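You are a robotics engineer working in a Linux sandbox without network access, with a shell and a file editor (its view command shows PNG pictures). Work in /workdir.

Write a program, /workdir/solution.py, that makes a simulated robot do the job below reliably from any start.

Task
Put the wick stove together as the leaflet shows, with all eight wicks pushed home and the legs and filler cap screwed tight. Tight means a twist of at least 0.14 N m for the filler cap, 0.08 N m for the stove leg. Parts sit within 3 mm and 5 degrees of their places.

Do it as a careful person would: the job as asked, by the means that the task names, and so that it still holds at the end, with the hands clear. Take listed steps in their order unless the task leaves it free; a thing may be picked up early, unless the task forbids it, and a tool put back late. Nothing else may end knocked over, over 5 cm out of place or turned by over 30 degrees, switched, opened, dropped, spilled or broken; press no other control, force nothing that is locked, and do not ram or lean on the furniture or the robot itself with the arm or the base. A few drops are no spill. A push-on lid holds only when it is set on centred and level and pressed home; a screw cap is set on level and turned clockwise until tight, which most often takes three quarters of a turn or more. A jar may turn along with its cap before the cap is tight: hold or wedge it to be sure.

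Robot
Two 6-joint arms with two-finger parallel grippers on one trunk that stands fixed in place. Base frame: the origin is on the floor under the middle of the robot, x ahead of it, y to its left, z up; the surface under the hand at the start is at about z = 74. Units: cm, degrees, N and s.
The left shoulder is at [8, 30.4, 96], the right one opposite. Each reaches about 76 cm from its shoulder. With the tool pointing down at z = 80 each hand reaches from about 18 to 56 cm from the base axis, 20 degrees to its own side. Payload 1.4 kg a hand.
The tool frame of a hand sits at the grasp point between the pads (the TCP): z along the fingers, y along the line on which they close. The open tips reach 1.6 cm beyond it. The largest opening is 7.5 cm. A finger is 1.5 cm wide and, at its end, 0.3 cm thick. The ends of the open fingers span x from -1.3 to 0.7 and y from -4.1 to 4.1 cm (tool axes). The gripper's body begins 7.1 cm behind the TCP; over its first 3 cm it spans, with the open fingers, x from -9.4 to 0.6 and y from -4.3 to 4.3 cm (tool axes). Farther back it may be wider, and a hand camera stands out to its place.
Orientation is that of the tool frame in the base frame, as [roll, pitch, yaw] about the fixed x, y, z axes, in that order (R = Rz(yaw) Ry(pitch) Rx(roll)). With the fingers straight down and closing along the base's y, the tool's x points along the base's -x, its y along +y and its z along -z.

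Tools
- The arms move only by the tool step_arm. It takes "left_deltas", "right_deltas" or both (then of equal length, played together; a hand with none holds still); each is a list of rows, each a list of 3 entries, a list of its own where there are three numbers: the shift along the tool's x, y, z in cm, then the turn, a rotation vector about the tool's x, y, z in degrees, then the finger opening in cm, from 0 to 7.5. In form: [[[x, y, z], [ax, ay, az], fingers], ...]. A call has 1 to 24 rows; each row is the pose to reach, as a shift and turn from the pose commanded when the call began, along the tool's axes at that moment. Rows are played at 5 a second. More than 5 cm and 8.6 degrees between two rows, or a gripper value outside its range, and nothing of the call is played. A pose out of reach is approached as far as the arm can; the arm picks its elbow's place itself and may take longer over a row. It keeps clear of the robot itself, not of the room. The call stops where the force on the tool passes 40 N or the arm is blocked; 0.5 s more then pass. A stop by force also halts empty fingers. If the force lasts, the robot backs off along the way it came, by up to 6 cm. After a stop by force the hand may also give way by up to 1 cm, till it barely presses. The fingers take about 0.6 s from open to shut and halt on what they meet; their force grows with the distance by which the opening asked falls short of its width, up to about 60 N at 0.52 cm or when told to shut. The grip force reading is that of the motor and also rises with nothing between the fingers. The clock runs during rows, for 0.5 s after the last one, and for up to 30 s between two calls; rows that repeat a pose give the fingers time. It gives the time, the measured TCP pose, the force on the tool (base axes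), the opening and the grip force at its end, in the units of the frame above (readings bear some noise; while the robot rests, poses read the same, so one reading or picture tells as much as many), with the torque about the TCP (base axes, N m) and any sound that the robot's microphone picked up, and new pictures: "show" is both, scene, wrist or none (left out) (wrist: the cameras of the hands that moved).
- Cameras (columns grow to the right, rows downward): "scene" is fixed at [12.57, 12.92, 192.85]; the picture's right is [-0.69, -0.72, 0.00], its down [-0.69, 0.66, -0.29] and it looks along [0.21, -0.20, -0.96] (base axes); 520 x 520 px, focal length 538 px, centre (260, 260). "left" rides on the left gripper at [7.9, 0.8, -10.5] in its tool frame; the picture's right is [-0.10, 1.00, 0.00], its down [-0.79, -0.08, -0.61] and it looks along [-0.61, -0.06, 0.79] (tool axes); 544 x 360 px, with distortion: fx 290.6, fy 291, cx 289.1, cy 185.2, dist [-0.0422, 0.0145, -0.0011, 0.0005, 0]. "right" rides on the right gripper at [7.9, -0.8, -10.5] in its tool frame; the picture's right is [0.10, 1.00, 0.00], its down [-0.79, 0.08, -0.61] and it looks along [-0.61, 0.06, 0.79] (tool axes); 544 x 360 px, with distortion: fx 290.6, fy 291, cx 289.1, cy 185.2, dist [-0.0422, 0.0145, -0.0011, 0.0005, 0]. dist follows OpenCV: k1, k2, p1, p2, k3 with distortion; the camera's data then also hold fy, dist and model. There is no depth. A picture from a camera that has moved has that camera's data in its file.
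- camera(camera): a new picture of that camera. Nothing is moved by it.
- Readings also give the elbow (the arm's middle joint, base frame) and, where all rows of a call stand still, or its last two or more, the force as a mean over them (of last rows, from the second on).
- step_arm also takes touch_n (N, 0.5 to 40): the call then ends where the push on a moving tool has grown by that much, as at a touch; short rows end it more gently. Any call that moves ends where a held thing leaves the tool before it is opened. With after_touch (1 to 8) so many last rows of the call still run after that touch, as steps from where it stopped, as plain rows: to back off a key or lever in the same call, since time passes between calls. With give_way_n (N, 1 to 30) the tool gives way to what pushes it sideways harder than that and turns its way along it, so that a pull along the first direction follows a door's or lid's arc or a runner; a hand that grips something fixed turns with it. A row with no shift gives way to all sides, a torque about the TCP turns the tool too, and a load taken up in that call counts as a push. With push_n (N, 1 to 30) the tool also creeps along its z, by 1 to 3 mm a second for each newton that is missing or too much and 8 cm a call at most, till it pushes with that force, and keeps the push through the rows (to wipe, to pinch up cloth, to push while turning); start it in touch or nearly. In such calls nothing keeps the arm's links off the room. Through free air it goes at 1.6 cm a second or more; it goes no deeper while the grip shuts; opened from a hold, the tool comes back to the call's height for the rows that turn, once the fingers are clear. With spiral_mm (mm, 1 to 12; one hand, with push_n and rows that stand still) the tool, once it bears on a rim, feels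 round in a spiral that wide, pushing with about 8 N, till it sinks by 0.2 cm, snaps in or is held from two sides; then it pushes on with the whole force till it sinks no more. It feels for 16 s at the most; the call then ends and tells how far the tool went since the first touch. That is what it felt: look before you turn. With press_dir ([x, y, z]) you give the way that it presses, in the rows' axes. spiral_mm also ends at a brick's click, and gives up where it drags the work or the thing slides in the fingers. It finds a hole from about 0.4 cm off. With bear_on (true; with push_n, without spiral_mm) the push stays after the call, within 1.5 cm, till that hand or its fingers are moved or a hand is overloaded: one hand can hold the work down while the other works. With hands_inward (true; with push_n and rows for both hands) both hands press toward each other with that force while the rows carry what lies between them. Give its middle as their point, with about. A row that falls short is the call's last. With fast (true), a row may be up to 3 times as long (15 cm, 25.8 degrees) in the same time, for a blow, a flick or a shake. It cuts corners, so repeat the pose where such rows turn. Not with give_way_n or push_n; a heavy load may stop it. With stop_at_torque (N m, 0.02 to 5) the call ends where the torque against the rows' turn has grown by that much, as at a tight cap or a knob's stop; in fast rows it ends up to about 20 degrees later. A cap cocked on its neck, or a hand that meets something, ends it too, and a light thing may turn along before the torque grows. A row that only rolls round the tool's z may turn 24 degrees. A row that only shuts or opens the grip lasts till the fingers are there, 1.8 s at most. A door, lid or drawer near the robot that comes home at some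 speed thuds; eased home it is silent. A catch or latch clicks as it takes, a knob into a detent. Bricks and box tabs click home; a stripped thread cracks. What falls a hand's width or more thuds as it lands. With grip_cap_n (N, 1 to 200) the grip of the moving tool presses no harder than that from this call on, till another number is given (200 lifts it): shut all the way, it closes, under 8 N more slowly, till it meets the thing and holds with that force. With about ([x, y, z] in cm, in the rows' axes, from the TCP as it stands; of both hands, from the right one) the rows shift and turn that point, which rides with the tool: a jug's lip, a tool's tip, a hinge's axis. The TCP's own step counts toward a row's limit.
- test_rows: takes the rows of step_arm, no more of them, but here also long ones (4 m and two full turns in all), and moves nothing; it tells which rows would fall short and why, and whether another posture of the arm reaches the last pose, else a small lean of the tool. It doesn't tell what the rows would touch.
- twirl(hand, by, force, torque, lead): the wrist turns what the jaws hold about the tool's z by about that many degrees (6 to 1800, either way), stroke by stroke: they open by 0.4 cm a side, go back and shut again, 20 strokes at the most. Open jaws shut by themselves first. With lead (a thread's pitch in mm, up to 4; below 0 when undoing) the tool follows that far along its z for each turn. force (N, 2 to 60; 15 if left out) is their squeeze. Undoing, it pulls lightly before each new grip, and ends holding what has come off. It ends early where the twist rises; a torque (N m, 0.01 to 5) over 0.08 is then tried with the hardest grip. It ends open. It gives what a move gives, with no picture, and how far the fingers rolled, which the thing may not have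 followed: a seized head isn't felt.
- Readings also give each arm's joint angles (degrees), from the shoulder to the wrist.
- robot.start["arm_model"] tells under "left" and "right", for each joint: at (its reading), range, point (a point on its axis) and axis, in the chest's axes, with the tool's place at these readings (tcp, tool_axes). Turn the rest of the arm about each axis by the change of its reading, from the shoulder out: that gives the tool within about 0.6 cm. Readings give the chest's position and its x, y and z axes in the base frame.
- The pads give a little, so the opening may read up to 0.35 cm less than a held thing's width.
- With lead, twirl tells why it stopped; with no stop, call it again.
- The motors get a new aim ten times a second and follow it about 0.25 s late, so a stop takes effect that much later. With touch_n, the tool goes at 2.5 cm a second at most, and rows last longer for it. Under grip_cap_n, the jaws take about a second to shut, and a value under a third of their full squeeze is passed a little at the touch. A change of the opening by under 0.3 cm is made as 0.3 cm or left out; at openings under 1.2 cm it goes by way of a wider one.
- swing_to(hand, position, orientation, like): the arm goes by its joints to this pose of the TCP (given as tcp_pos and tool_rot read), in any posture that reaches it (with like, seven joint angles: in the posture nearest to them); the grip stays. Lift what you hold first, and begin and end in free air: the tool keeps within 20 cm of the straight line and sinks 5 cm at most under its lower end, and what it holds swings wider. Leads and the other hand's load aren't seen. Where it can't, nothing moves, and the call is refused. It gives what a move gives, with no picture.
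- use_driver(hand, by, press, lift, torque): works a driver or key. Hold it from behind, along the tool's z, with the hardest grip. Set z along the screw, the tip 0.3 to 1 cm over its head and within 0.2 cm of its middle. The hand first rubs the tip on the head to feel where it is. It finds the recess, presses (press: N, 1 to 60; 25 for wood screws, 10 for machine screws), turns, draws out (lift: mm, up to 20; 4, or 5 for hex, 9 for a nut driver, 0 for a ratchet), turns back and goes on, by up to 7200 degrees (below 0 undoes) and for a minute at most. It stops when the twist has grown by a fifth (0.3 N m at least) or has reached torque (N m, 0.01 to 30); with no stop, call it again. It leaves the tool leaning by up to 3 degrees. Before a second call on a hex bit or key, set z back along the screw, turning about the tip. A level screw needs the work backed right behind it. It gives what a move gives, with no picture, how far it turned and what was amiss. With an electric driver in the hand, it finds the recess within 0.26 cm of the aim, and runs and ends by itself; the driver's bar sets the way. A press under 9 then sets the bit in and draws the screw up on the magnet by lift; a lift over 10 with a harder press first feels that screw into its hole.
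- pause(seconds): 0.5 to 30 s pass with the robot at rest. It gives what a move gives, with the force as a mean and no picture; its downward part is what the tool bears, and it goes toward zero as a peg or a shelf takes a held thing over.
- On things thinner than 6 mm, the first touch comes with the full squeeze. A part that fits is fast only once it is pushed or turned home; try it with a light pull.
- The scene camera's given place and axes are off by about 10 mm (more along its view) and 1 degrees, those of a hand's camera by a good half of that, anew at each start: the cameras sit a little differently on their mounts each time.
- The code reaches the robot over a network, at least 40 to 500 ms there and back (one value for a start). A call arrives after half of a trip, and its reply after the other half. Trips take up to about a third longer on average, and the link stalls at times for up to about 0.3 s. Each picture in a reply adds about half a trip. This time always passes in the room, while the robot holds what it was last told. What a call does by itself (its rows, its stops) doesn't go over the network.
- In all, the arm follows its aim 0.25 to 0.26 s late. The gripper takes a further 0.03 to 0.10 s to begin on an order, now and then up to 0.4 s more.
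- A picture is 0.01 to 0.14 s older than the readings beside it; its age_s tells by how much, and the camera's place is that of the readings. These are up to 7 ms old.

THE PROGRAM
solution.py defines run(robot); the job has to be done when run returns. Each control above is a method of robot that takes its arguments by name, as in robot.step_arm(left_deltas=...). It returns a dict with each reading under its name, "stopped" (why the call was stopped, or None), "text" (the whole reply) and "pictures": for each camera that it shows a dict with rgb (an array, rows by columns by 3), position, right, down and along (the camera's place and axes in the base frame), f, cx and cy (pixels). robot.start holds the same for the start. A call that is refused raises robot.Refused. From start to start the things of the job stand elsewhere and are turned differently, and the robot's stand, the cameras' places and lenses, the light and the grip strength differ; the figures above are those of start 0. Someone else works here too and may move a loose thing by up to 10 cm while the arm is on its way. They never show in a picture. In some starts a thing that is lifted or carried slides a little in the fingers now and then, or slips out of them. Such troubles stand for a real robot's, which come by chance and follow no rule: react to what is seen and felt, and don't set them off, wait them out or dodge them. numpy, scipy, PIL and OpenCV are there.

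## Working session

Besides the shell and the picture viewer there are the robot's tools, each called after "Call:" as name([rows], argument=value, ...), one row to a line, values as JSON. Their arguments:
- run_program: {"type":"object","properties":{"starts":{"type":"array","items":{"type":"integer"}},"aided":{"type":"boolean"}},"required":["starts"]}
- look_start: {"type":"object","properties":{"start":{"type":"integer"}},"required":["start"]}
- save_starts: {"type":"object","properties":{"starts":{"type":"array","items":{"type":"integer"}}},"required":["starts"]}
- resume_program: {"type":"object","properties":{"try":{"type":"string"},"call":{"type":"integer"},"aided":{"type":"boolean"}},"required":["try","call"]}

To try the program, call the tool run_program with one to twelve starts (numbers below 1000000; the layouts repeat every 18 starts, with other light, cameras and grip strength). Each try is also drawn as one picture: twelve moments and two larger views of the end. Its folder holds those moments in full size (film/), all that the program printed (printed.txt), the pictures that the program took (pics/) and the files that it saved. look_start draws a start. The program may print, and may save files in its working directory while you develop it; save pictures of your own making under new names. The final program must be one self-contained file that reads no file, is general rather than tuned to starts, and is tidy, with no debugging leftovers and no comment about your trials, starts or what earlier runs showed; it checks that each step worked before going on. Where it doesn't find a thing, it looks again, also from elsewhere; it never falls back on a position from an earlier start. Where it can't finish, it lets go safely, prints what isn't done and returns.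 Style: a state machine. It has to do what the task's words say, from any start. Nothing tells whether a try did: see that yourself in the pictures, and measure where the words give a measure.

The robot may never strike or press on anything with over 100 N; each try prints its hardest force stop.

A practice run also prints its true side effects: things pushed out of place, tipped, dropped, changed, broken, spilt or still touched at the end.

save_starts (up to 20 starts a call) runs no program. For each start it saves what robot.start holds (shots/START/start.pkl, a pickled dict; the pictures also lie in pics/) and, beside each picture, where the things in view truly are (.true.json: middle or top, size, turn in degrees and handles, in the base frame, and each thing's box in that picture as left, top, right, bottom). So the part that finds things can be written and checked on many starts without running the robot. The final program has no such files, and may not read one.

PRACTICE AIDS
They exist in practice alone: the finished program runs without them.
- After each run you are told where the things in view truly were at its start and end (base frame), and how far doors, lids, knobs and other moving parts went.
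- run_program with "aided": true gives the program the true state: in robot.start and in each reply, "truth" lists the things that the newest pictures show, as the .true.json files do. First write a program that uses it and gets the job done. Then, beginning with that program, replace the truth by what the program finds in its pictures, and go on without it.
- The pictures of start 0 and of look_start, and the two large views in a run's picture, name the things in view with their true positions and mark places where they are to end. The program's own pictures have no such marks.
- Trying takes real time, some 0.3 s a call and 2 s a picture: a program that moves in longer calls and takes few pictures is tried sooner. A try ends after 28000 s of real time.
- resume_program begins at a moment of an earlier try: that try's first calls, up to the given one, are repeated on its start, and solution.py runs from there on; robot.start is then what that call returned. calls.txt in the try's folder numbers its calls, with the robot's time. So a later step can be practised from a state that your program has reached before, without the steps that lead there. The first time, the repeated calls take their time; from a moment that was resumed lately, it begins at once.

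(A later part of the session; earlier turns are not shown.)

```bash
cd /workdir && cat src/25_parts.py
```

```text
# ---------------------------------------------------------------------------------------------
# The gripper and the parts. A part's frame lies in the middle of its foot, z up.
# ---------------------------------------------------------------------------------------------

# Cross-sections of a finger: front (x, z), back (x, z), and its inner and outer face's y.
FINGER_SECTIONS = [((0.53, 1.63), (-0.77, 1.46), 0.0, 0.28), ((0.54, -1.05), (-3.1, -1.14), 0.09, 0.75),
                   ((0.54, -4.92), (-5.77, -4.13), 0.33, 2.36), ((0.54, -6.0), (-8.2, -5.9), 0.42, 2.43)]
FINGER_SHAPES = {
    side: Shape(0.2).loft([[(xf, side * inner, zf), (xf, side * outer, zf),
                            (xb, side * (inner + 0.1), zb), (xb, side * inner, zb)]
                           for (xf, zf), (xb, zb), inner, outer in FINGER_SECTIONS], FINGER)
    for side in (-1, 1)}
WIDEST = 7.5
PALM = Shape().box((-9.4, -7, -14), (0.9, 7, -5.6), FINGER)


def gripper_bodies(tool, opening):
    fingers = [Body(shape, tool @ pose((0, side * opening / 2, 0))) for side, shape in FINGER_SHAPES.items()]
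    return fingers + [Body(PALM, tool)]


TUBES = [polar(3.36, 22.5 + 45 * k, 10.0) for k in range(8)]
STUDS = [polar(8.6, 120 * k, 6.8) for k in range(3)]
NECK = np.array([-7.92, 0.0, 6.67])
TANK_TOP = 5.62
WICK_FOOT, RING_FOOT = 2.0, 18.42
SLOTS = [pose(polar(8.41, 60 + 120 * k), rot_z(60 + 120 * k)) for k in range(3)]


def plain_tank_shape():
    shape = Shape(0.35).turned([(10.07, 0.54), (9.92, 5.26), (9.35, TANK_TOP), (0, TANK_TOP)], GREEN)
    return shape.turned([(5.28, TANK_TOP), (5.28, 6.25), (5.05, 6.4), (3.95, 6.4), (3.95, 7.5),
                         (2.3, 7.5), (2.3, 8.41), (0, 8.41)], STEEL)


def tank_shape():
    shape = plain_tank_shape()
    for x, y, z in TUBES:
        shape.turned([(0.57, 7.5), (0.57, z), (0.37, z)], BRASS, (x, y))
        shape.turned([(0.37, z), (0, z)], HOLE, (x, y))
    shape.turned([(1.05, TANK_TOP), (1.05, NECK[2]), (0.78, NECK[2])], BRASS, NECK)
    shape.turned([(0.78, NECK[2]), (0, NECK[2])], HOLE, NECK)
    for x, y, z in STUDS:
        shape.turned([(0.32, TANK_TOP), (0.32, z), (0, z)], STEEL, (x, y))
    return shape


def sleeve_shape(foot, wall, mouth, height):
    return Shape().turned([(foot, 0.1), (wall, 0.45), (wall, height - 0.35), (mouth, height)], SHEET, inner=INSIDE)


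def distant_sleeve_shape(radius, height):
    shape = Shape().turned([(radius - 0.1, 0), (radius - 0.1, height)], MESH, creased=False)
    shape.creases = shape.circle(radius - 0.05, 0)
    return shape.bead(radius, height)


def leg_shape():
    shape = Shape(0.25).turned([(0.7, 0), (0.7, 10.5), (0.8, 10.5), (0.8, 13)], STEEL)
    return shape.turned([(0.8, 13), (0.22, 13)], LIP).turned([(0.22, 13), (0.22, 14), (0, 14)], BORE)


def plain_ring_shape():
    return Shape(0.4).turned([(6.03, 0), (10.4, 0), (10.4, 0.33), (6.33, 0.33), (6.33, 1.6),
                              (6.03, 1.6), (6.03, 0)], IRON)


def ring_shape():
    shape = plain_ring_shape()
    for stud, slot in zip(STUDS, SLOTS):
        shape.turned([(0.35, 0.34), (0, 0.34)], BORE, stud)
        shape.box((-1.85, -0.76, 0.33), (1.82, 0.76, 1.19), IRON, slot)
        shape.face(apply(slot, [(1.56 * x, 0.49 * y, 1.2) for x, y in ((-1, -1), (1, -1), (1, 1), (-1, 1))]), HOLE)
    return shape


def rest_shape(material):
    half = [(1.5, 1.48), (2.2, 2.45), (2.2, 3.03)]
    profile = half + [(-x, z) for x, z in half[::-1]] + [(-1.5, 0), (1.5, 0)]
    return Shape(0.25).loft([[(x, y, z) for x, z in profile] for y in (-0.43, 0.43)], material)


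class Solid:
    """Upright tubes (x, y, inner radius, outer radius, foot, top) and boxes (low, high)."""

    def __init__(self, tubes=(), boxes=()):
        self.tubes = np.array(tubes, float).reshape(-1, 6)
        self.boxes = np.array(boxes, float).reshape(-1, 2, 3)
        corners = [(np.hypot(x, y) + outer, 0, z) for x, y, _, outer, *ends in self.tubes for z in ends]
        self.extent = norm(np.array(corners + list(np.abs(self.boxes).max(1)))).max()

    def distance(self, P):
        beyond = []
        for x, y, inner, outer, foot, top in self.tubes:
            r = np.hypot(P[:, 0] - x, P[:, 1] - y)
            wall = np.maximum(r - outer, inner - r) if inner else r - outer
            beyond.append(np.stack([wall, np.maximum(foot - P[:, 2], P[:, 2] - top)], 1))
        beyond += [np.maximum(low - P, P - high) for low, high in self.boxes]
        return np.min([norm(np.maximum(d, 0)) + np.minimum(d.max(1), 0) for d in beyond], 0)

    def hides(self, eye, P):
        """Whether one of the boxes stands between an eye and each of the points."""
        shares = (self.boxes[:, :, None] - eye) / (P - eye + 1e-9)
        near, far = shares.min(1).max(-1), shares.max(1).min(-1)
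        return ((0 < near) & (near < np.minimum(far, 0.98))).any(0)

    def surface(self):
        """Points all over the outside."""
        points = []
        for x, y, _, outer, foot, top in self.tubes:
            angles = np.linspace(0, 360, int(np.clip(4 * outer, 4, 30)), endpoint=False)
            points += [polar(outer, a, z) + (x, y, 0) for a in angles
                       for z in np.linspace(foot, top, 2 + int((top - foot) / 2.5))]
        for low, high in self.boxes:
            points += list(itertools.product(*zip(low, high)))
        return np.array(points)


class Grip:
    """A way to hold a part: the tool's pose in the part's frame, and how wide the part is there."""

    def __init__(self, point, depth, yaw, pitch, width, room=1.6, cost=0.0, posture=np.eye(4), skew=0.0, roll=0.0):
        """With the part in a posture, the fingers' middle passes through the point, and ends a depth below it.

        With a skew or roll they come in that far turned, and the part turns into line as they close.
        """
        point, R = apply(posture, point), tool_rotation(yaw, pitch)
        lowest = max(-(R @ corner)[2] for corner in ((0.53, 0, 1.63), (-0.77, 0, 1.46)))
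        spot = min((lowest - depth) / cosd(pitch), 1.1)
        place = point - R @ (-0.1 - 0.25 * (1.1 - spot), 0, spot)
        place[2] = point[2] - depth + lowest
        askew = about(point, rot_z(yaw + skew) @ rot_x(roll) @ rot_z(-yaw))
        self.T, self.hold = inverse(posture) @ askew @ pose(place, R), inverse(pose(place, R)) @ posture
        self.rough = False
        self.width, self.slack = width, 2 * abs(sind(skew)) + abs(sind(roll))
        self.opening = min(WIDEST, width + self.slack + room)
        self.cost = cost + abs(pitch - 10) / 10 + (skew / 12) ** 2 + (roll / 10) ** 2


class Kind:
    """What is known of a sort of part beforehand."""

    def __init__(self, name, shape, solid, grips=(), turns=15, rough_grips=(), reversible=False, guises=()):
        """The part is alike after each of the turns and, if reversible, upside down.

        Rough grips only serve to get it out of a corner. In other light it may look like one of its guises.
        """
        self.name, self.shape, self.solid, self.grips, self.rough_grips = name, shape, solid, grips, rough_grips
        self.turns, self.reversible = [pose(R=rot_z(a)) for a in range(0, 360, turns)], reversible
        self.round, self.guises = turns <= 15, [shape, *guises]
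        for grip in rough_grips:
            grip.rough = True
        self.hull = solid.surface()
        self.height = self.hull[:, 2].max()
        self.radius = norm(self.hull[:, :2]).max()
        self.lying = lying(self.radius if self.round else self.hull[:, 1].max(), self.height / 2)

    def alike(self, T):
        """All poses that cannot be told from the given one."""
        ends = (0, 180) if self.reversible and tilt(T) > 45 else (0,)
        return [T @ about(self.height / 2 * UP, rot_y(a)) @ turn for a in ends for turn in self.turns]


class Thing(Body):
    """Something on the table."""

    def __init__(self, kind, T):
        super().__init__(kind.shape, T)
        self.kind, self.fitted, self.lost = kind, False, False

    @property
    def middle(self):
        return apply(self.T, self.kind.height / 2 * UP)


def rod(radius, height, inner=0.0):
    return Solid(tubes=[(0, 0, inner, radius, 0, height)])


def grips_across(z, depth, width, room=1.6):
    return [Grip((0, 0, z), depth, 0, pitch, width, room) for pitch in PITCHES]


def grips_on_wall(radius, z, depth, width, room, places=(90,)):
    return [Grip(polar(radius, place, z), depth, place + way, pitch, width, room)
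            for place in places for way in (-90, 90) for pitch in PITCHES]


def lying(height, middle):
    """The posture of a part on its side, with its axis at a height and its middle over the place."""
    return pose(height * UP, rot_x(90)) @ pose(-middle * UP)


def grips_lying(z, depth, width, room=1.6):
    """Grips near the top of a part that lies on its side, with which it can be set upright."""
    return [Grip((0, 0, z), depth, yaw, pitch, width, room, 3.0, lying(0, 0))
            for yaw, pitches in ((90, (45, 35, 15)), (-90, (-40, -30, -20, -10))) for pitch in pitches]


def rough_grips_lying(heights, depth, width):
    return [Grip((0, 0, z), depth, yaw, pitch, width, 1.2, 0.0, lying(0, 0), skew)
            for z in heights for yaw in (-90, 90) for pitch in ROUGH_PITCHES for skew in (-25, 0, 25)]


def rough_rest_grips():
    faces = [Grip((x, 0, 2.7 - abs(roll) / 75), 0.4, 0, pitch, 0.85, 1.1, abs(x), skew=skew, roll=roll)
             for x, roll in ((-1.4, 0), (0, 0), (1.4, 0), (0, -15), (0, 15), (0, -30), (0, 30))
             for skew in range(-50, 51, 10) for pitch in ROUGH_PITCHES]
    ends = [Grip((0, 0, 2.72), 0.4, 90, pitch, 4.4, 1.1, 2.0, skew=skew)
            for skew in (-12, 0, 12) for pitch in ROUGH_PITCHES]
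    flat = [Grip((0, 0, z), 0.25, yaw, pitch, width, 1.0, 0.0, lying(0, 0), skew)
            for z, yaw, width in ((1.5, 0, 3.03), (1.5, 180, 3.03), (2.72, 90, 4.4), (2.72, -90, 4.4),
                                  (0.8, 90, 3.0), (0.8, -90, 3.0))
            for skew in (-20, -10, 0, 10, 20) for pitch in ROUGH_PITCHES]
    return faces + ends + flat


def wooden(name, low, high, fittings=()):
    return Kind(name, Shape(0.5).box(low, high, WOOD), Solid(boxes=[(low, high), *fittings]), turns=360)


def leaflet_kind(half=21.0, length=33.0, lean=22.0):
    back, top = length * sind(lean), length * cosd(lean)
    shape = Shape(1.0).face([(0, -half, 0), (0, half, 0), (back, half, top), (back, -half, top)], PAPER)
    steps = [((back * k / 6, -half, 0), (2 * back, half, top * (k + 1) / 6)) for k in range(6)]
    return Kind("leaflet", shape, Solid(boxes=steps), turns=360)


PITCHES, ROUGH_PITCHES = range(-20, 61, 10), range(-30, 60, 5)
LEAFLET = leaflet_kind()
WICK_BOARD = wooden("board of the wicks", (-16.5, -14.5, 0), (16.5, 14.5, 1), [((-5.3, -13.8, 1), (-3.6, -3.2, 2.4))])
RING_BOARD = wooden("board of the ring", (-16.5, -13, 0), (16.5, 13, 1),
                    [((-4.6, y - 0.6, 1), (14.6, y + 0.6, 2.2)) for y in (-4.7, 4.7)])
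RACK = wooden("rack", (-1.05, -14, 0), (1.05, 14, 3.5))
UNSEEN = Kind("things not yet seen", None, Solid(boxes=[((-28, -70, 0), (22, 70, 15)), ((15, -30, 0), (35, 30, 31))]))
TANK = Kind("tank", tank_shape(), Solid(
    [(0, 0, 0, 10, 0, TANK_TOP), (0, 0, 0, 5.3, 5, 6.4), (0, 0, 0, 3.95, 6, 10), (*NECK[:2], 0, 1.05, 5, 6.7)]
    + [(x, y, 0, 0.32, 5, z) for x, y, z in STUDS]), turns=360)
TANK_NECK = Kind("neck", None, rod(1.05, 1.0), grips_across(0.6, 0.4, 2.1))
CAP = Kind("filler cap", Shape(0.2).turned([(1.45, 0), (1.47, 1.38), (1.1, 1.59), (0, 1.6)], BRASS), rod(1.5, 1.6),
           grips_across(0.85, 0.5, 3.0))
WICK = Kind("wick", Shape().turned([(0, 0), (0.28, 0), (0.4, 0.3), (0.4, 10.2), (0.3, 10.4), (0, 10.4)], COTTON),
            rod(0.4, 10.4), grips_across(9.9, 0.4, 0.8, 1.4) + grips_lying(9.6, 0.25, 0.8, 1.4),
            rough_grips=rough_grips_lying((2, 5.2), 0.25, 0.8), reversible=True)
NARROW = Kind("narrow sleeve", sleeve_shape(2.6, 2.56, 2.45, 6.95), rod(2.65, 7.0),
              grips_across(6.0, 1.0, 5.2) + grips_lying(5.6, 0.7, 5.2),
              rough_grips=rough_grips_lying((3.5,), 0.7, 5.2), reversible=True)
SPREADER = Kind("flame spreader", Shape(0.2).turned(
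    [(2.3, 0), (2.3, 0.62), (2.9, 0.62), (2.9, 0.82), (0.65, 0.82), (0.65, 2.6), (0, 2.6)], BRASS),
    Solid([(0, 0, 0, 2.9, 0, 0.85), (0, 0, 0, 0.65, 0, 2.6)]), grips_across(1.85, 0.7, 1.3))
WIDE = Kind("wide sleeve", sleeve_shape(4.37, 4.29, 4.2, 9.72), rod(4.35, 9.8, 4.15),
            grips_on_wall(4.25, 8.8, 0.9, 0.2, 1.3), reversible=True)
CASING = Kind("casing", Shape(0.4).turned([(5.54, 0.4), (5.54, 12.5)], RED, inner=INSIDE),
              rod(5.6, 12.5, 5.4), grips_on_wall(5.5, 11.5, 0.8, 0.2, 1.3))
LEG = Kind("leg", leg_shape(), Solid([(0, 0, 0, 0.8, 0, 13), (0, 0, 0, 0.22, 13, 14)]),
           grips_across(12.0, 1.0, 1.55, 1.2) + grips_lying(11.8, 0.5, 1.55, 1.2),
           rough_grips=rough_grips_lying((3, 7, 11.8), 0.5, 1.45))
RING = Kind("top ring", ring_shape(), Solid([(0, 0, 6.03, 10.4, 0, 0.35), (0, 0, 6.03, 6.33, 0, 1.6)] + [
    (*apply(slot, (x, 0, 0))[:2], 0, 0.9, 0, 1.2) for slot in SLOTS for x in (-1, 1)]),
            grips_on_wall(8.2, 0.25, 0.6, 4.37, 1.4, (-25, 0, 25)), turns=120)
REST = Kind("pan rest", rest_shape(IRON), Solid(boxes=[((-1.5, -0.43, 0), (1.5, 0.43, 2)),
                                                   ((-2.2, -0.43, 1.9), (2.2, 0.43, 3.03))]),
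            grips_across(2.2, 0.8, 0.85)
            + [Grip((0, 0, 2.72), 0.6, 90, pitch, 4.4, cost=4.0) for pitch in PITCHES]
            + grips_lying(2.72, 0.25, 4.4), 180, rough_rest_grips(), guises=[rest_shape(CAST)])

COUNTS = {CASING: 1, WIDE: 1, NARROW: 1, SPREADER: 1, WICK: 8, LEG: 3, RING: 1, CAP: 1, REST: 3}
RACK_ON_BOARD = pose((-14.0, 0.25, 1.0))
RACK_HOLES = [pose((0, 3.5 * (3.5 - k), 0)) for k in range(8)]
LEG_STANDS = [pose((-12.5, y, 1.0)) for y in (9.7, 3.9, -1.9)]


def on_its_side(kind, shape, colour, step, least):
    return Sketch(shape, kind.height / 2 * UP, colour, range(0, 180, step), kind.lying, least)


PLAIN_CASING = Shape(0.4).turned([(5.5, 0), (5.5, 12.5)], RED)
SKETCHES = {
    TANK: [Sketch(plain_tank_shape(), (-6.5, 3.5, TANK_TOP), GREEN, least=0.15)],
    LEAFLET: [Sketch(LEAFLET.shape, (2, 0, 5), None, range(-12, 13, 2), least=0.1)],
    WICK_BOARD: [Sketch(WICK_BOARD.shape, (0, 0, 1), None, (-2, 0, 2), least=0.15)],
    RING_BOARD: [Sketch(RING_BOARD.shape, (0, 0, 1), None, (-2, 0, 2), least=0.15)],
    CASING: [Sketch(PLAIN_CASING, (0, 0, 7), RED, least=0.2), on_its_side(CASING, PLAIN_CASING, RED, 10, 0.3)],
    WIDE: [Sketch(distant_sleeve_shape(4.35, 9.8), (0, 0, 7), least=0.27),
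           on_its_side(WIDE, distant_sleeve_shape(4.35, 9.8), None, 10, 0.3)],
    NARROW: [Sketch(distant_sleeve_shape(2.62, 7.0), (0, 0, 5), least=0.35),
             on_its_side(NARROW, distant_sleeve_shape(2.62, 7.0), None, 12, 0.4)],
    SPREADER: [Sketch(SPREADER.shape, (0, 0, 1), BRASS)],
    WICK: [on_its_side(WICK, WICK.shape, COTTON, 6, 0.35),
           Sketch(Shape().turned([(0.4, 3.8), (0.4, 10.3), (0, 10.4)], COTTON, creased=False), (0, 0, 9), COTTON)],
    LEG: [on_its_side(LEG, LEG.shape, None, 6, 0.35),
          Sketch(Shape(0.2).turned([(0.8, 12.3), (0.8, 13), (0, 13)], COTTON), (0, 0, 13), COTTON)],
    RING: [Sketch(plain_ring_shape(), (-8.3, 0, 0.3), IRON, posture=pose(1.2 * UP))],
    CAP: [Sketch(CAP.shape, (0, 0, 1), BRASS, least=0.25)],
    REST: [Sketch(REST.guises[1], (0, 0, 3.03), LIT, range(0, 180, 15), least=0.4),
           Sketch(REST.guises[1], (0, 0.43, 1.5), LIT, range(0, 360, 20), REST.lying, least=0.4)]}
```

```bash
cd /workdir && cat src/30_hands.py src/35_room.py
```

```text
# ---------------------------------------------------------------------------------------------
# The hands
# ---------------------------------------------------------------------------------------------


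class Trouble(Exception):
    """A step did not work out."""


class Link:
    """The robot, and the newest of its readings."""

    def __init__(self, robot):
        self.robot, self.state = robot, dict(robot.start)

    def call(self, control, **arguments):
        try:
            reply = getattr(self.robot, control)(**arguments)
        except self.robot.Refused as refusal:
            raise Trouble(f"{control} was refused: {refusal}") from refusal
        self.state.update(reply)
        return reply

    def picture(self, camera):
        return self.call("camera", camera=camera)["pictures"][camera]


STIFFNESS = 22.0  # N for each cm by which the aim lies beyond what the tool touches

# An arm's errors: six joint offsets, the sag of three joints, and the tool's shift and turn.
USUAL_ERRORS = np.array([0, 0, 0, 0, 0, 0, 0.3, 0.15, 0.35, 0.1, 0, -0.2, 0, 0, 0], float)
ERROR_SPREAD = np.array([1, 1.2, 0.9, 2, 1.6, 1.6, 0.7, 0.25, 0.25, 0.15, 0.12, 0.15, 0.3, 0.3, 0.3])


def true_pose(side, read, errors):
    """Where the tool is when it reads as given."""
    q = backward(side, read)[0]
    out = norm((np.vstack([arm_points(side, q), read[:3, 3]]) - arm_root(side))[:, :2])
    hand = 0.6 * out[3] + 0.4 * out[4]
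    levers = np.array([(out[1] + out[2] + 2 * hand) / 100 - 1,
                       (0.3 * out[2] + 0.7 * hand - out[1]) / 25 - 1, (hand - out[2]) / 10])
    bent = q + errors[:6] + np.r_[0, errors[6:9] * levers, 0, 0]
    return forward(side, bent) @ inverse(forward(side, q)) @ read @ pose(errors[9:12], from_rotvec(errors[12:]))


TRUNK = Solid([(6, y, 0, 7.2, 80, 99.6) for y in (-30, 30)], [((-15, -43.8, 81.8), (17.2, 43.8, 85.7))])
BEAM = Thing(Kind("beam", Shape().box(*TRUNK.boxes[0], FINGER), TRUNK), pose((0.3, 0, 0.3)))
HAND_CORNERS = np.array([(6.9, 0, -11.8, 2.3), (-4.4, 0, -16.6, 3.6), (0, 0, 0, 3.2)]
                        + [(x, y, -5.7, 1.7) for x in (-1.0, -7.7) for y in (-4.2, 4.2)])


def trunk_gap(T):
    """How far a hand at this pose is from where the robot guards its own trunk."""
    if T[0, 3] > 40:
        return 9.0
    return (TRUNK.distance(apply(T, HAND_CORNERS[:, :3])) - HAND_CORNERS[:, 3]).min()


def line(A, B, step=1.0, turn=4.0):
    """Poses along the straight way from A to B, without A."""
    distance, angle = gap(A, B)
    count = int(max(1, np.ceil(distance / step), np.ceil(angle / turn)))
    return [between(A, B, k / count) for k in range(1, count + 1)]


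class Hand:
    """One arm with its gripper and camera. It is steered by true poses, not by readings."""

    def __init__(self, link, side):
        self.link, self.side = link, side
        self.errors = USUAL_ERRORS.copy()
        self.mount = inverse(self.read) @ stated_camera(link.state["pictures"][side])
        self.aim, self.asked = self.read, WIDEST
        self.load, self.hold, self.held_width = None, None, 0.0

    @property
    def read(self):
        turn = Rotation.from_euler("xyz", self.link.state[self.side + "_tool_rot"], degrees=True)
        return pose(self.link.state[self.side + "_tcp_pos"], turn.as_matrix())

    @property
    def tool(self):
        return true_pose(self.side, self.read, self.errors)

    @property
    def opening(self):
        return self.link.state[self.side + "_opening"]

    @property
    def force(self):
        return np.array(self.link.state[self.side + "_force"])

    def reading_for(self, T):
        read = T
        for _ in range(2):
            read = T @ inverse(true_pose(self.side, read, self.errors)) @ read
        return read

    def joints_for(self, T):
        read = self.reading_for(T)
        q, leeway = backward(self.side, read)
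        return q, min(leeway, 4 * trunk_gap(read))

    def pose_for(self, q):
        return true_pose(self.side, forward(self.side, q), self.errors)

    def shot(self):
        picture, tool = self.link.picture(self.side), self.tool
        shot = Shot(picture, tool @ self.mount, gripper_bodies(tool, self.opening))
        shot.taken = self, self.read, self.opening
        return shot

    def send(self, aims, **options):
        rows = []
        for aim in aims:
            delta = inverse(self.aim) @ aim
            rows.append([delta[:3, 3].tolist(), to_rotvec(delta).tolist(), float(min(self.asked, WIDEST))])
        if "push_n" in options:
            options["press_dir"] = (-self.aim[2, :3]).tolist()
        reply = self.link.call("step_arm", **{self.side + "_deltas": rows}, **options)
        self.aim = self.read if reply["stopped"] or "spiral_mm" in options or "give_way_n" in options else aims[-1]
        if "push_n" in options and not reply["stopped"]:
            self.aim = raised(self.aim, self.read[2, 3] - self.aim[2, 3] - options["push_n"] / STIFFNESS)
        if self.load:
            self.load.T = self.tool @ self.hold
        return reply["stopped"]

    def follow(self, path, step=4.0, turn=8.0, rest=0, **options):
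        """Runs through the poses, at most a step and a turn in a row. Tells why it stopped."""
        fine = [self.aim]
        for T in path:
            fine += line(fine[-1], self.reading_for(T), step / 4, turn / 4)
        aims = [self.aim]
        for here, ahead in zip(fine[1:], fine[2:]):
            distance, angle = gap(aims[-1], ahead)
            if distance > step or angle > turn:
                aims.append(here)
        aims = aims[1:] + [fine[-1]] * (1 + rest)
        for first in range(0, len(aims), 24):
            stopped = self.send(aims[first:first + 24], **options)
            if stopped:
                return stopped
        return None

    def settle(self, T, size=0.25, step=2.0):
        """Shakes the joints' friction off with a level wiggle that dies away on the pose."""
        aim, way = self.reading_for(T), polar(size, bearing(self.side, T[:3, 3]) + 40)
        approach = line(self.aim, aim, step)[:-1]
        return self.send(approach + [shifted(aim, share * way) for share in (1, -0.8, 0.55, -0.3, 0.1, 0)])

    def glide(self, path, step=4.0, within=0.3):
        """Runs through free air and comes to rest on the last pose."""
        stopped = self.follow(path, step, rest=1)
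        for attempt in range(3):
            self.check_load()
            distance, angle = gap(self.tool, path[-1])
            if not stopped and distance < within and angle < 6 * within:
                return
            if attempt or distance > 1:
                self.aim = self.read
            if stopped or distance > 3 or angle > 8:
                raise Trouble(f"the {self.side} arm was held up")
            stopped = self.settle(path[-1])

    def grip(self, opening, **options):
        self.asked = float(np.clip(opening, 0, WIDEST))
        self.send([self.aim], **options)
        return self.opening

    def check_load(self):
        if self.load and self.opening < 0.5 * self.held_width:
            thing, self.load = self.load, None
            thing.lost = True
            raise Trouble(f"the {thing.kind.name} slipped out of the fingers")

    def find_mount(self, shots):
        """Finds how the camera sits on the gripper, from the open fingers in its pictures."""
        views = [shot.from_pose(self.mount, ()) for shot in shots]
        *fingers, palm = gripper_bodies(np.eye(4), WIDEST)
        outcome = match(views, fingers, [0.45, 0.45, 0.45, 0.4, 0.4, 0.4], 0.8, 8, pose(self.mount[:3, 3]),
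                        others=[palm], jump=24, reaches=(10, 6, 4, 3, 2, 2))
        if outcome.good(0.6):
            self.mount = inverse(outcome.motion) @ self.mount
        return outcome.good(0.6)


def reposed(shot):
    """A shot, with its camera placed by what is now known of the arm."""
    hand, read, opening = shot.taken
    tool = true_pose(hand.side, read, hand.errors)
    return shot.from_pose(tool @ hand.mount, gripper_bodies(tool, opening))


def calibrate(hands, sightings, tank):
    """Finds the arms' errors and the tank's pose from (hand, reading, tank in its camera)."""
    def unpack(x):
        errors = dict(zip(hands, USUAL_ERRORS + x[3:].reshape(2, -1) * ERROR_SPREAD))
        return tank @ pose((x[0], x[1], 0), rot_z(x[2])), errors

    def misfit(x):
        T, errors = unpack(x)
        parts = [x[:3] / (3, 3, 6), x[3:]]
        for hand, read, seen in sightings:
            off = inverse(raised(T, 8)) @ true_pose(hand.side, read, errors[hand]) @ hand.mount @ seen
            parts += [apply(off, 8 * UP) / 0.15, to_rotvec(off) / 0.3]
        return np.concatenate(parts)

    start = np.zeros(3 + 2 * len(USUAL_ERRORS))
    T, errors = unpack(least_squares(misfit, start, loss="soft_l1", f_scale=2, max_nfev=12, ftol=1e-3).x)
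    for hand in hands:
        hand.errors = errors[hand]
    return T
# ---------------------------------------------------------------------------------------------
# Keeping clear of things
# ---------------------------------------------------------------------------------------------

BERTH = 1.5
JOINT_WEIGHTS = np.array([1, 1, 1, 0.6, 0.4, 0.3])  # roughly how many cm a degree moves the hand


def beads(a, b, radius, count, last_radius=None):
    """A row of balls (x, y, z, radius)."""
    return np.linspace([*a, radius], [*b, radius if last_radius is None else last_radius], count)


def finger_balls():
    """Balls that fill the finger on the side of +y, with its pad at y = 0."""
    balls = []
    for z, back, thick in [(1.45, -0.75, 0.3), (1.0, -1.2, 0.38), (0.4, -1.75, 0.5), (-0.3, -2.35, 0.62),
                           (-1.1, -3.1, 0.75), (-2.1, -4.0, 1.15), (-3.3, -5.1, 1.65), (-4.9, -7.6, 2.3)]:
        r = thick / 2
        balls.append(beads((0.55 - r, r, z), (back + r, r, z), r, int(min(5, (0.55 - back) / thick))))
    return np.vstack(balls)


FINGER_BALLS = finger_balls()
PALM_BALLS = np.vstack(
    [beads((x, -3.8, -7.6), (x, 3.8, -7.6), 1.7, 5) for x in (-0.6, -3.1, -5.6, -8.0)]
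    + [beads((-4.4, 0, -10), (-4.4, 0, -16.6), 3.5, 4, 4.0), beads((0, 0, -12), (7, 0, -11.6), 1.0, 5),
       beads((8.5, -0.7, -11.3), (8.5, 0.7, -11.3), 2.0, 2)])


def arm_balls(side, tool, opening):
    """Balls that fill the fingers, the hand and the forearm, in that order."""
    finger = FINGER_BALLS + (0, opening / 2, 0, 0)
    balls = np.vstack([finger, finger * (1, -1, 1, 1), PALM_BALLS])
    balls[:, :3] = apply(tool, balls[:, :3])
    q = backward(side, tool)[0]
    _, elbow, knuckle, wrist = arm_points(side, q)
    motor = wrist + 6.5 * rot_z(MIRROR[side] * q[0]) @ rot_y(q[1] + q[2] + q[3] - 180)[:, 0]
    return np.vstack([balls, beads(wrist, motor, 4.0, 3), beads(knuckle, elbow, 4.8, 7)])


def joint_path(stops):
    """Joint angles in small steps, straight from each of the stops to the next."""
    return [q for a, b in zip(stops, stops[1:])
            for q in np.linspace(a, b, 2 + int(np.abs((b - a) * JOINT_WEIGHTS).max()))]


class Room:
    """All that stands on the table, as far as it is known, and the two hands."""

    def __init__(self, hands):
        self.hands, self.things = hands, []
        self.chance = np.random.default_rng(0)

    def other(self, hand):
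        return next(h for h in self.hands if h is not hand)

    def standing(self, without=()):
        held = [h.load for h in self.hands]
        return [t for t in self.things if t not in held and t not in without]

    def distance(self, points, things, limit=5.0):
        """From each of the points to the nearest of the things or the table, up to a limit."""
        least = np.minimum(points[:, 2] - TABLE, limit)
        for thing in things:
            near = np.flatnonzero(norm(points - thing.place) < thing.kind.solid.extent + limit)
            if len(near):
                distances = thing.kind.solid.distance(apply(inverse(thing.T), points[near]))
                least[near] = np.minimum(least[near], distances)
        return least

    def clearance(self, hand, tools, opening, without=(), load=None, other_arm=True, snug=False):
        """The least gap round an arm at the tool poses; load holds points carried by the tool.

        The hand and forearm need a wider berth than the fingers, unless the fit may be snug.
        """
        balls = np.stack([arm_balls(hand.side, T, opening) for T in tools])
        balls[:, 2 * len(FINGER_BALLS):, 3] += -0.4 if snug else 0.6
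        if load is not None:
            carried = np.stack([np.c_[apply(T, load), np.zeros(len(load))] for T in tools])
            balls = np.concatenate([carried, balls], 1)
        points, radii = balls[..., :3].reshape(-1, 3), balls[..., 3].ravel()
        least = (self.distance(points, self.standing(without), 9.0) - radii).min()
        least = min(least, *(trunk_gap(T) for T in tools))
        if other_arm:
            other = self.other(hand)
            least = min(least, arms_apart(balls, arm_balls(other.side, other.tool, other.opening)) - 2.0)
        return least

    def route(self, hand, goal, patience=0):
        """Tool poses that lead through free air to the goal, or None. With patience, narrow ways are tried too."""
        load = None if hand.load is None else apply(hand.hold, hand.load.kind.hull)
        opening, ends = max(hand.opening, hand.asked), [hand.tool, goal]
        tight = [self.clearance(hand, [T], opening, load=load) for T in ends]
        floor = min(TABLE + 12, *(T[2, 3] - 1 for T in ends))

        def free(stops, share=1.0):
            for q in joint_path(stops)[::2]:
                T = hand.pose_for(q)
                need = min([BERTH] + [c - 0.15 + 0.2 * gap(T, E)[0] for c, E in zip(tight, ends)])
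                if T[2, 3] < floor or self.clearance(hand, [T], opening, load=load) < min(need, share * need):
                    return False
            return True

        for vias in self.detours(hand, *ends):
            stops, leeways = zip(*[hand.joints_for(T) for T in [ends[0], *vias, goal]])
            if min(leeways[1:-1], default=9) > 1 and free(stops):
                break
        else:
            stops = self.explore(stops[0], stops[-1], lambda a, b: free([a, b], 0.6), patience)
        return stops and [hand.pose_for(q) for q in joint_path(stops)[:-1]] + [goal]

    @staticmethod
    def detours(hand, start, goal):
        """Ways over the top, from the plainest on: each a list of poses to pass through."""
        def lifted(T, height, inward):
            for extra in range(0, 20, 3):
                back = polar(-inward - extra, bearing(hand.side, T[:3, 3]), max(0, height - T[2, 3]))
                if backward(hand.side, shifted(T, back))[1] > 6:
                    break
            return shifted(T, back)

        yield []
        lowest, highest = sorted([start[2, 3], goal[2, 3]])
        for inward in (0, 8):
            for height in np.arange(lowest + 3, max(highest, 108) + 4, 4):
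                yield [lifted(start, height, inward), lifted(goal, height, inward)]

    def explore(self, start, goal, free, patience):
        """Grows trees of free moves from two sets of joint angles till they meet. Gives the way, or None."""
        low = np.maximum(np.minimum(start, goal) - 35, JOINT_LOW + 5)
        high = np.minimum(np.maximum(start, goal) + 35, JOINT_HIGH - 5)
        trees = [[[start]], [[goal]]]

        def nearest(tree, q):
            return min(tree, key=lambda branch: norm((branch[-1] - q) * JOINT_WEIGHTS))

        for turn in range(patience):
            aim = self.chance.uniform(low, high)
            branch = nearest(trees[turn % 2], aim)
            q = branch[-1] + (aim - branch[-1]) * self.chance.uniform(0.1, 0.6)
            if free(branch[-1], q):
                trees[turn % 2].append(branch + [q])
                first, last = (nearest(tree, q) for tree in trees)
                if free(first[-1], last[-1]):
                    stops, ahead = [start], first[1:] + last[::-1]
                    while ahead:
                        k = next(k for k in reversed(range(len(ahead))) if k == 0 or free(stops[-1], ahead[k]))
                        stops, ahead = stops + [ahead[k]], ahead[k + 1:]
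                    return stops
        return None

    def travel(self, hand, goal, within=0.3, path=None):
        path = path or self.route(hand, goal, 1200)
        if path is None:
            raise Trouble(f"the {hand.side} hand has no free way")
        hand.glide(path, 3.0 if hand.load else 4.0, within)


def arms_apart(A, B):
    A, B = A.reshape(-1, 4), B.reshape(-1, 4)
    A, B = A[A[:, 3] > 0.3], B[B[:, 3] > 0.3]
    return (cdist(A[:, :3], B[:, :3]) - A[:, 3:] - B[:, 3]).min()
```

```bash
cd /workdir && cat src/40_looking.py
```

```text
# ---------------------------------------------------------------------------------------------
# Finding and measuring things
# ---------------------------------------------------------------------------------------------

NEARLY_SHUT = 1.3
FIELD = (0.85, 0.58)  # half the width and height of a picture, in focal lengths
FLAT = 0.01  # the spread of what a level surface settles


def strain(hand, T, snug=False):
    """How awkward a tool pose is for an arm; infinite where it is out of reach."""
    q, leeway = hand.joints_for(T)
    if leeway < (0.3 if snug else 3):
        return np.inf
    return max(0, 15 - leeway, 36 - 8 * leeway) / 4 + max(0, q[0] - 50) / 5 + (q[5] / 60) ** 2 + ((q[4] - 90) / 35) ** 2


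def view_pose(hand, point, distance, yaw, pitch, aside=24.0):
    """The tool pose from which the camera sees the point in front of the fingertips."""
    R = tool_rotation(yaw, pitch)
    return pose(point - R @ (hand.mount[:3, 3] + distance * np.array([-sind(aside), 0, cosd(aside)])), R)


def facing(T):
    """The direction, in plan, in which a tool looks."""
    return heading(T[:3, 2] - T[:3, 0])


def levelled(T):
    return pose((T[0, 3], T[1, 3], TABLE), rot_z(heading(T[:3, 0])))


class Looker(Room):
    """The room, with the means to find out what is in it."""

    def __init__(self, link):
        super().__init__([Hand(link, "left"), Hand(link, "right")])
        self.tank, self.boards, self.blanks = None, [], []

    def loose(self, kind):
        return [t for t in self.things if t.kind is kind and not t.fitted]

    def missing(self, kind):
        return COUNTS[kind] - sum(t.kind is kind for t in self.things)

    def nearest_hand(self, point):
        return min(self.hands, key=lambda hand: norm(arm_root(hand.side) - point))

    def level(self, points):
        """The height of the table or the board under each of the points."""
        inside = np.reshape(points, (-1, 3)) * (1, 1, 0) + (0, 0, TABLE + 0.5)
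        on_board = np.zeros(len(inside), bool)
        for board in self.boards:
            on_board |= board.kind.solid.distance(apply(inverse(board.T), inside)) < 0
        return np.where(on_board, BOARD, TABLE).reshape(np.shape(points)[:-1])

    def table_edge(self):
        return min([board.place[0] - 20.5 for board in self.boards], default=0)

    def ground(self, middle, before, behind, aside):
        """A grid of places on the table and the boards."""
        front = max(self.table_edge(), middle[0] - before)
        places = grid((front, middle[1] - aside), (middle[0] + behind, middle[1] + aside))
        places[..., 2] = self.level(places)
        return places

    def cover(self):
        blocks = [t for t in self.things if t.kind in (RACK, WICK_BOARD, RING_BOARD)]
        return Cover([t for t in self.things if t.shape and t not in blocks], blocks + [BEAM])

    def scenery(self, hand, without=()):
        """What may hide something from a hand's camera."""
        other = self.other(hand)
        things = [t for t in self.things if t.shape and t not in without]
        return things + gripper_bodies(other.tool, other.opening) + [BEAM]

    # Where to look from

    def park(self, hand):
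        side = -MIRROR[hand.side]
        goal = pose((22, side * 52, 103), tool_rotation(side * 45, 10))
        if gap(hand.tool, goal)[0] > 3:
            self.travel(hand, goal, 1.0)

    def hidden(self, hand, T, points, without=()):
        """The share of the points that a hand's camera would not see from the tool pose."""
        eye, ahead = apply(T, hand.mount[:3, 3]), apply(inverse(T @ hand.mount), points)
        bodies = self.scenery(hand, without) + gripper_bodies(T, hand.asked)
        behind = cast_all(bodies, eye, unit(points - eye))[0] < norm(points - eye) - 0.8
        return np.mean(behind | (np.abs(ahead[:, :2]) > ahead[:, 2:] * FIELD).any(1))

    def viewpoints(self, hand, points, without, distance, slant, cost):
        """Free tool poses from which the points are in sight, best first."""
        middle, options = points.mean(0), []
        for far, yaw, pitch in itertools.product((0, 4, 9, 15), range(-90, 91, 18), range(0, 61, 10)):
            T = view_pose(hand, middle, distance + far, bearing(hand.side, middle) + yaw, pitch)
            price = strain(hand, T) + far / 4 + ((pitch + 24 - slant) / 15) ** 2
            if price < np.inf:
                options.append((price + cost(T), len(options), T, False))
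        heapq.heapify(options)
        while options and options[0][0] < np.inf:
            price, index, T, checked = heapq.heappop(options)
            if checked:
                yield T
            elif self.clearance(hand, [T], WIDEST) > 2.0:
                heapq.heappush(options, (price + 15 * self.hidden(hand, T, points, without), index, T, True))

    def vantage(self, hand, thing, T, change):
        """A free tool pose from which a thing is in sight, as like T as may be after some change from 0 to 1."""
        points = apply(thing.T, thing.kind.hull)
        points = points[np.argsort(norm(points - T[:3, 3]))[:12]]
        for share in np.linspace(change, 1, 400):
            x = share * self.chance.uniform(-1, 1, 6) * (12, 12, 12, 25, 25, 70)
            V = pose(T[:3, 3] + x[:3], from_rotvec(x[3:]) @ T[:3, :3])
            if (strain(hand, V) < np.inf and self.hidden(hand, V, points, [thing]) < 0.3
                    and (share == 0 or self.clearance(hand, [V], hand.asked) > 1)):
                return V
        return T

    def go_to_any(self, hand, poses, tries=6):
        for T in itertools.islice(poses, tries):
            path = self.route(hand, T)
            if path is not None:
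                return hand.glide(path, within=0.8)
        raise Trouble(f"the {hand.side} hand finds no place to look from")

    def sweep(self, hand, places, count):
        """Takes pictures, each from where most is in sight of the places seen least so far."""
        self.park(self.other(hand))
        hand.grip(NEARLY_SHUT)
        stride = max(1, min(places.shape[:2]) // 14)
        points = np.vstack([places[::stride, ::stride] + z * UP for z in (1, 9)])
        model, cover, views = hand.shot(), self.cover(), []
        model.beside_fingers()
        for target in self.chance.choice(points.reshape(-1, 3), 900):
            distance, turn, pitch = self.chance.uniform((24, -100, -15), (50, 100, 35))
            T = view_pose(hand, target, distance, bearing(hand.side, target) + turn, pitch)
            if len(views) < 200 and strain(hand, T) < 4 and self.clearance(hand, [T], NEARLY_SHUT) > 2.5:
                views.append((T, cover.sight(model.from_pose(T @ hand.mount), points)))
        chosen, seen, shots = [], 0.0, []
        while views and len(chosen) < count:
            T, sight = max(views, key=lambda view: (view[1] * np.exp(-1.2 * seen)).sum())
            views = [view for view in views if gap(view[0] @ hand.mount, T @ hand.mount)[0] > 8]
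            chosen.append(T)
            seen = seen + sight
        while chosen:
            T = chosen.pop(int(np.argmin([np.dot(gap(hand.tool, T), (1, 0.4)) for T in chosen])))
            path = self.route(hand, T)
            if path is not None:
                hand.glide(path, within=0.8)
                shots.append(hand.shot())
        return shots

    # What the pictures show

    def peaks(self, kind, sketch, shots, places):
        """The poses at which the shots show a sketch, each with the margin by which they do."""
        scores = sketch.evidence(shots, places, self.cover()) - sketch.least
        best = scores.max(0)
        for other, place in self.blanks:
            best[(norm((places - place)[..., :2]) < 2) & (other is kind)] -= 0.1
        while best.max() > 0:
            index = np.unravel_index(best.argmax(), best.shape)
            yield best[index], sketch, shifted(sketch.postures[scores[:, index[0], index[1]].argmax()], places[index])
            best[norm((places - places[index])[..., :2]) < 2.4] = 0

    def spot(self, kind, shots, places, count=1):
        """Adds up to so many things of a kind that the shots show at the places."""
        peaks, found = [], []
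        for sketch in SKETCHES[kind]:
            if sum(margin > 0.12 for margin, _, _ in peaks) < count:
                peaks += self.peaks(kind, sketch, shots, places)
        for _, sketch, T in sorted(peaks, key=lambda peak: -peak[0]):
            thing, rivals = Thing(kind, T), [t for t in self.things if t.kind in COUNTS or t is self.tank]
            if len(found) < count and all(norm(thing.middle - t.middle) > 2 + kind.radius for t in found) and (
                    kind not in COUNTS or self.distance(thing.middle[None] + UP, rivals)[0] > 0.3):
                self.measure(thing, sketch, shots)
                self.things.append(thing)
                found.append(thing)
        return found

    def laid_flat(self, thing):
        """The pose of a thing if it did not lean."""
        lean = wrap(tilt(thing.T), 90)
        if abs(lean) < 3:
            return thing.T
        T = about(thing.middle, from_rotvec(lean * unit(np.cross(thing.T[:3, 2], UP)))) @ thing.T
        fall = apply(T, thing.kind.hull)[:, 2].min() - self.level(thing.middle)
        return raised(T, -fall * (fall < 1.1))

    def pin_down(self, thing, shots, rise, turn, others, jump):
        """Fits a thing to the shots, as resting flat or, if that agrees much better, as leaning."""
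        spin = FLAT if thing.kind.round and tilt(thing.T) < 45 else turn
        stances = [(self.laid_flat(thing), (0.6, 0.6, rise, 0.3, 0.3, spin), 0.0),
                   (thing.T, (0.6, 0.6, 0.5, 10, 10, spin), 0.15)][:1 + (thing.kind in COUNTS)]
        best, pivot = 0.0, pose(thing.middle)
        for (T, spread, handicap), shape in itertools.product(stances, thing.kind.guises):
            body = Body(shape, T)
            outcome = match(shots, [body], spread, 0.7, 3, pivot, jump, others=others)
            if outcome.good(best + handicap):
                best, thing.T = outcome.agreement - handicap, body.T
            if best > 0.7:
                break
        return best

    def measure(self, thing, sketch, shots):
        """Fits a thing that was just spotted to the shots that show it best."""
        marks, cover = apply(thing.T, thing.kind.hull)[None], self.cover()
        shots = sorted(shots, key=lambda shot: -cover.sight(shot, marks).mean())
        shots = shots[:3 if thing.kind in COUNTS else 6]
        others = [t for t in self.things if t.shape]
        if thing.kind in (TANK, RING):
            body = Body(sketch.shape, thing.T)
            match(shots, [body], [0.7, 0.7, 0.5, 2, 2, FLAT], others=others, jump=8)
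            trials = [Body(thing.shape, body.T @ pose(R=rot_z(a))) for a in range(0, 360 // len(thing.kind.turns), 10)]
            marks = [fit(shots[:1], [trial], [0.3, 0.3, 0.3, 1, 1, 6], others, reaches=(6, 4, 2)) for trial in trials]
            thing.T = trials[int(np.argmax([mark.agreement for mark in marks]))].T
        self.pin_down(thing, shots, 0.02, 8, others, 6)

    def search(self, kind, middle):
        """Looks for a missing thing: round the middle, then all over the table."""
        hand = self.nearest_hand(middle)
        wide = self.ground(self.tank.place, 30, 28, 62)
        halves = {h: np.array_split(wide, 2, 1)[h.side == "left"] for h in self.hands}
        for hand, places, views in ((hand, self.ground(middle, 13, 13, 13), 3), (hand, halves[hand], 6),
                                    (self.other(hand), halves[self.other(hand)], 6)):
            if self.spot(kind, self.sweep(hand, places, views), places, self.missing(kind)):
                return
        self.blanks = []
        raise Trouble(f"no {kind.name} is to be found")

    # The first survey

    def find_tank(self):
        middle = np.array([46.0, 8.0, TABLE])
        self.things = [Thing(UNSEEN, pose(middle - (7, 0, 0)))]
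        for hand, aside in itertools.product(self.hands, (20, 35)):
            for shot in self.sweep(hand, self.ground(middle, 14, 16, aside), 2):
                for tank in self.spot(TANK, [shot], self.ground(middle, 22, 24, aside + 10)):
                    if match([shot], [tank], [1, 1, 1, 3, 3, 3], frame=pose(tank.middle), jump=10).good(0.65, 100):
                        tank.T, tank.fitted = levelled(about(shot.eye, turn_onto(tank.T[:3, 2], UP)) @ tank.T), True
                        self.tank, self.things = tank, [tank, Thing(UNSEEN, pose(tank.place))]
                        return
                    self.things.remove(tank)
        raise Trouble("no tank is to be found")

    def circle_tank(self, hand):
        """Pictures of the tank from several sides."""
        self.park(self.other(hand))
        hand.asked, points, shots = WIDEST, apply(self.tank.T, TUBES + STUDS), []
        for turn, slant, distance in ((-45, 35, 24), (-30, 60, 24), (0, 35, 28), (30, 60, 24), (45, 35, 24)):
            yaw = bearing(hand.side, self.tank.place) - MIRROR[hand.side] * turn
            self.go_to_any(hand, self.viewpoints(hand, points, [self.tank], distance, slant,
                                                 lambda T: (wrap(facing(T) - yaw) / 15) ** 2))
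            shots.append(hand.shot())
        return shots

    def measure_arms(self, shots):
        """Calibrates both arms on the shots that show the tank."""
        sightings = []
        for shot in map(reposed, shots):
            body = Body(TANK.shape, self.tank.T)
            if shot.shows(shot.project(self.tank.middle), 20) and match(
                    [shot], [body], [1, 1, 1, 3, 3, 3], 0.75, 6, raised(body.T, 8), jump=60,
                    reaches=(8, 5, 3.5, 2.5, 2, 2)).good(0.68, 150):
                sightings.append((*shot.taken[:2], inverse(shot.T) @ body.T))
        if any(sum(hand is seer for seer, _, _ in sightings) < 3 for hand in self.hands):
            raise Trouble("the tank is not seen well enough to calibrate the arms")
        self.tank.T = calibrate(self.hands, sightings, self.tank.T)

    def survey(self):
        """Finds the tank, calibrates the arms, and finds all that stands on the table."""
        self.boards, shots = [], []
        self.find_tank()
        for hand in self.hands:
            shots += self.circle_tank(hand)
            if not hand.find_mount(shots[-5:]):
                raise Trouble(f"the {hand.side} camera does not show its fingers")
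            shots += self.sweep(hand, self.ground(self.tank.place - (0, 24 * MIRROR[hand.side], 0), 22, 20, 28), 6)
        self.measure_arms(shots)
        self.take_stock([reposed(shot) for shot in shots])

    def take_stock(self, shots):
        centre, unseen = self.tank.place, self.things.pop()
        for kind, x, y in ((RING_BOARD, 0, 27), (WICK_BOARD, 0, -29), (LEAFLET, 21, 0)):
            found = self.spot(kind, shots, grid(centre + (x - 12, y - 12, 0), centre + (x + 12, y + 12, 0)))
            if not found:
                self.things.append(unseen)
                raise Trouble(f"the {kind.name} is not to be found")
            found[0].T = levelled(found[0].T)
            self.boards += found * (kind is not LEAFLET)
        rack = Thing(RACK, self.boards[1].T @ RACK_ON_BOARD)
        self.things += [rack] + [Thing(WICK, rack.T @ hole) for hole in RACK_HOLES]
        self.things += [Thing(LEG, self.boards[0].T @ stand) for stand in LEG_STANDS]
        places = self.ground(centre, 30, 26, 56)
        for attempt in range(3):
            for kind in filter(self.missing, COUNTS):
                self.spot(kind, shots, places, self.missing(kind))
            if attempt == 2 or not any(self.missing(kind) for kind in COUNTS if kind is not REST):
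                return
            self.things.append(unseen)
            for hand, half in zip(self.hands, np.array_split(places, 2, 1)[::-1]):
                shots += self.sweep(hand, half, 3)
            self.things.remove(unseen)

    # The stove as a landmark

    def anchored(self, hand, loose=1.0):
        """A picture whose camera pose is set right by the stove, and whether enough of that showed."""
        shot, stove = hand.shot(), [t for t in self.things if t.fitted and t.kind is not WICK]
        marks, turn = [t for t in stove if t.kind is RING] or [t for t in stove if t.kind in (TANK, CAP, LEG)], 0.6
        if len(Edges(shot, marks[:1], self.scenery(hand, marks[:1]))) < 60:
            marks, turn = stove, 0.2
        spread = loose * np.array([0.4, 0.4, 0.4, turn, turn, 1.3 * turn])
        outcome = match([shot], [Body(t.shape, t.T) for t in marks], spread, 0.66, 3, pose(marks[0].middle + 3 * UP),
                        others=self.scenery(hand, marks), jump=int(10 * loose))
        if outcome.good(0.5, 25):
            shot.T = inverse(outcome.motion) @ shot.T
        return shot, outcome.good(0.5, 25)

    def move_stove(self, T):
        motion = levelled(T) @ inverse(self.tank.T)
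        for thing in self.things:
            if thing.fitted:
                thing.T = motion @ thing.T

    def follow_stove(self, hand):
        """Notes how far the stove has been pushed about, as a hand's camera sees it."""
        shot, anchored = self.anchored(hand, 2.0)
        if not anchored:
            return self.find_stove(hand)
        self.move_stove(hand.tool @ hand.mount @ inverse(shot.T) @ self.tank.T)

    def find_stove(self, hand):
        """Looks for the stove when it may have been moved or turned far."""
        stove = [t for t in self.things if t.fitted]
        hand.asked, points = WIDEST, apply(self.tank.T, TUBES + STUDS)
        for distance, slant in ((30, 45), (40, 35)):
            self.go_to_any(hand, self.viewpoints(hand, points, stove, distance, slant, lambda T: 0.0))
            shot, bodies = hand.shot(), [Body(t.shape, t.T) for t in stove]
            for spread in ([2, 2, 0.2, 0.3, 0.3, 10], [8, 8, 0.2, 0.3, 0.3, 30]):
                outcome = match([shot], bodies, spread, 0.66, 25, pose(self.tank.middle),
                                others=self.scenery(hand, stove), jump=40, reaches=(8, 5, 3.5, 2.5, 2, 2))
                if outcome.good(0.62, 100):
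                    return self.move_stove(outcome.motion @ self.tank.T)
                bodies = [Body(t.shape, t.T) for t in stove]
        raise Trouble("the stove is not where it was")
```

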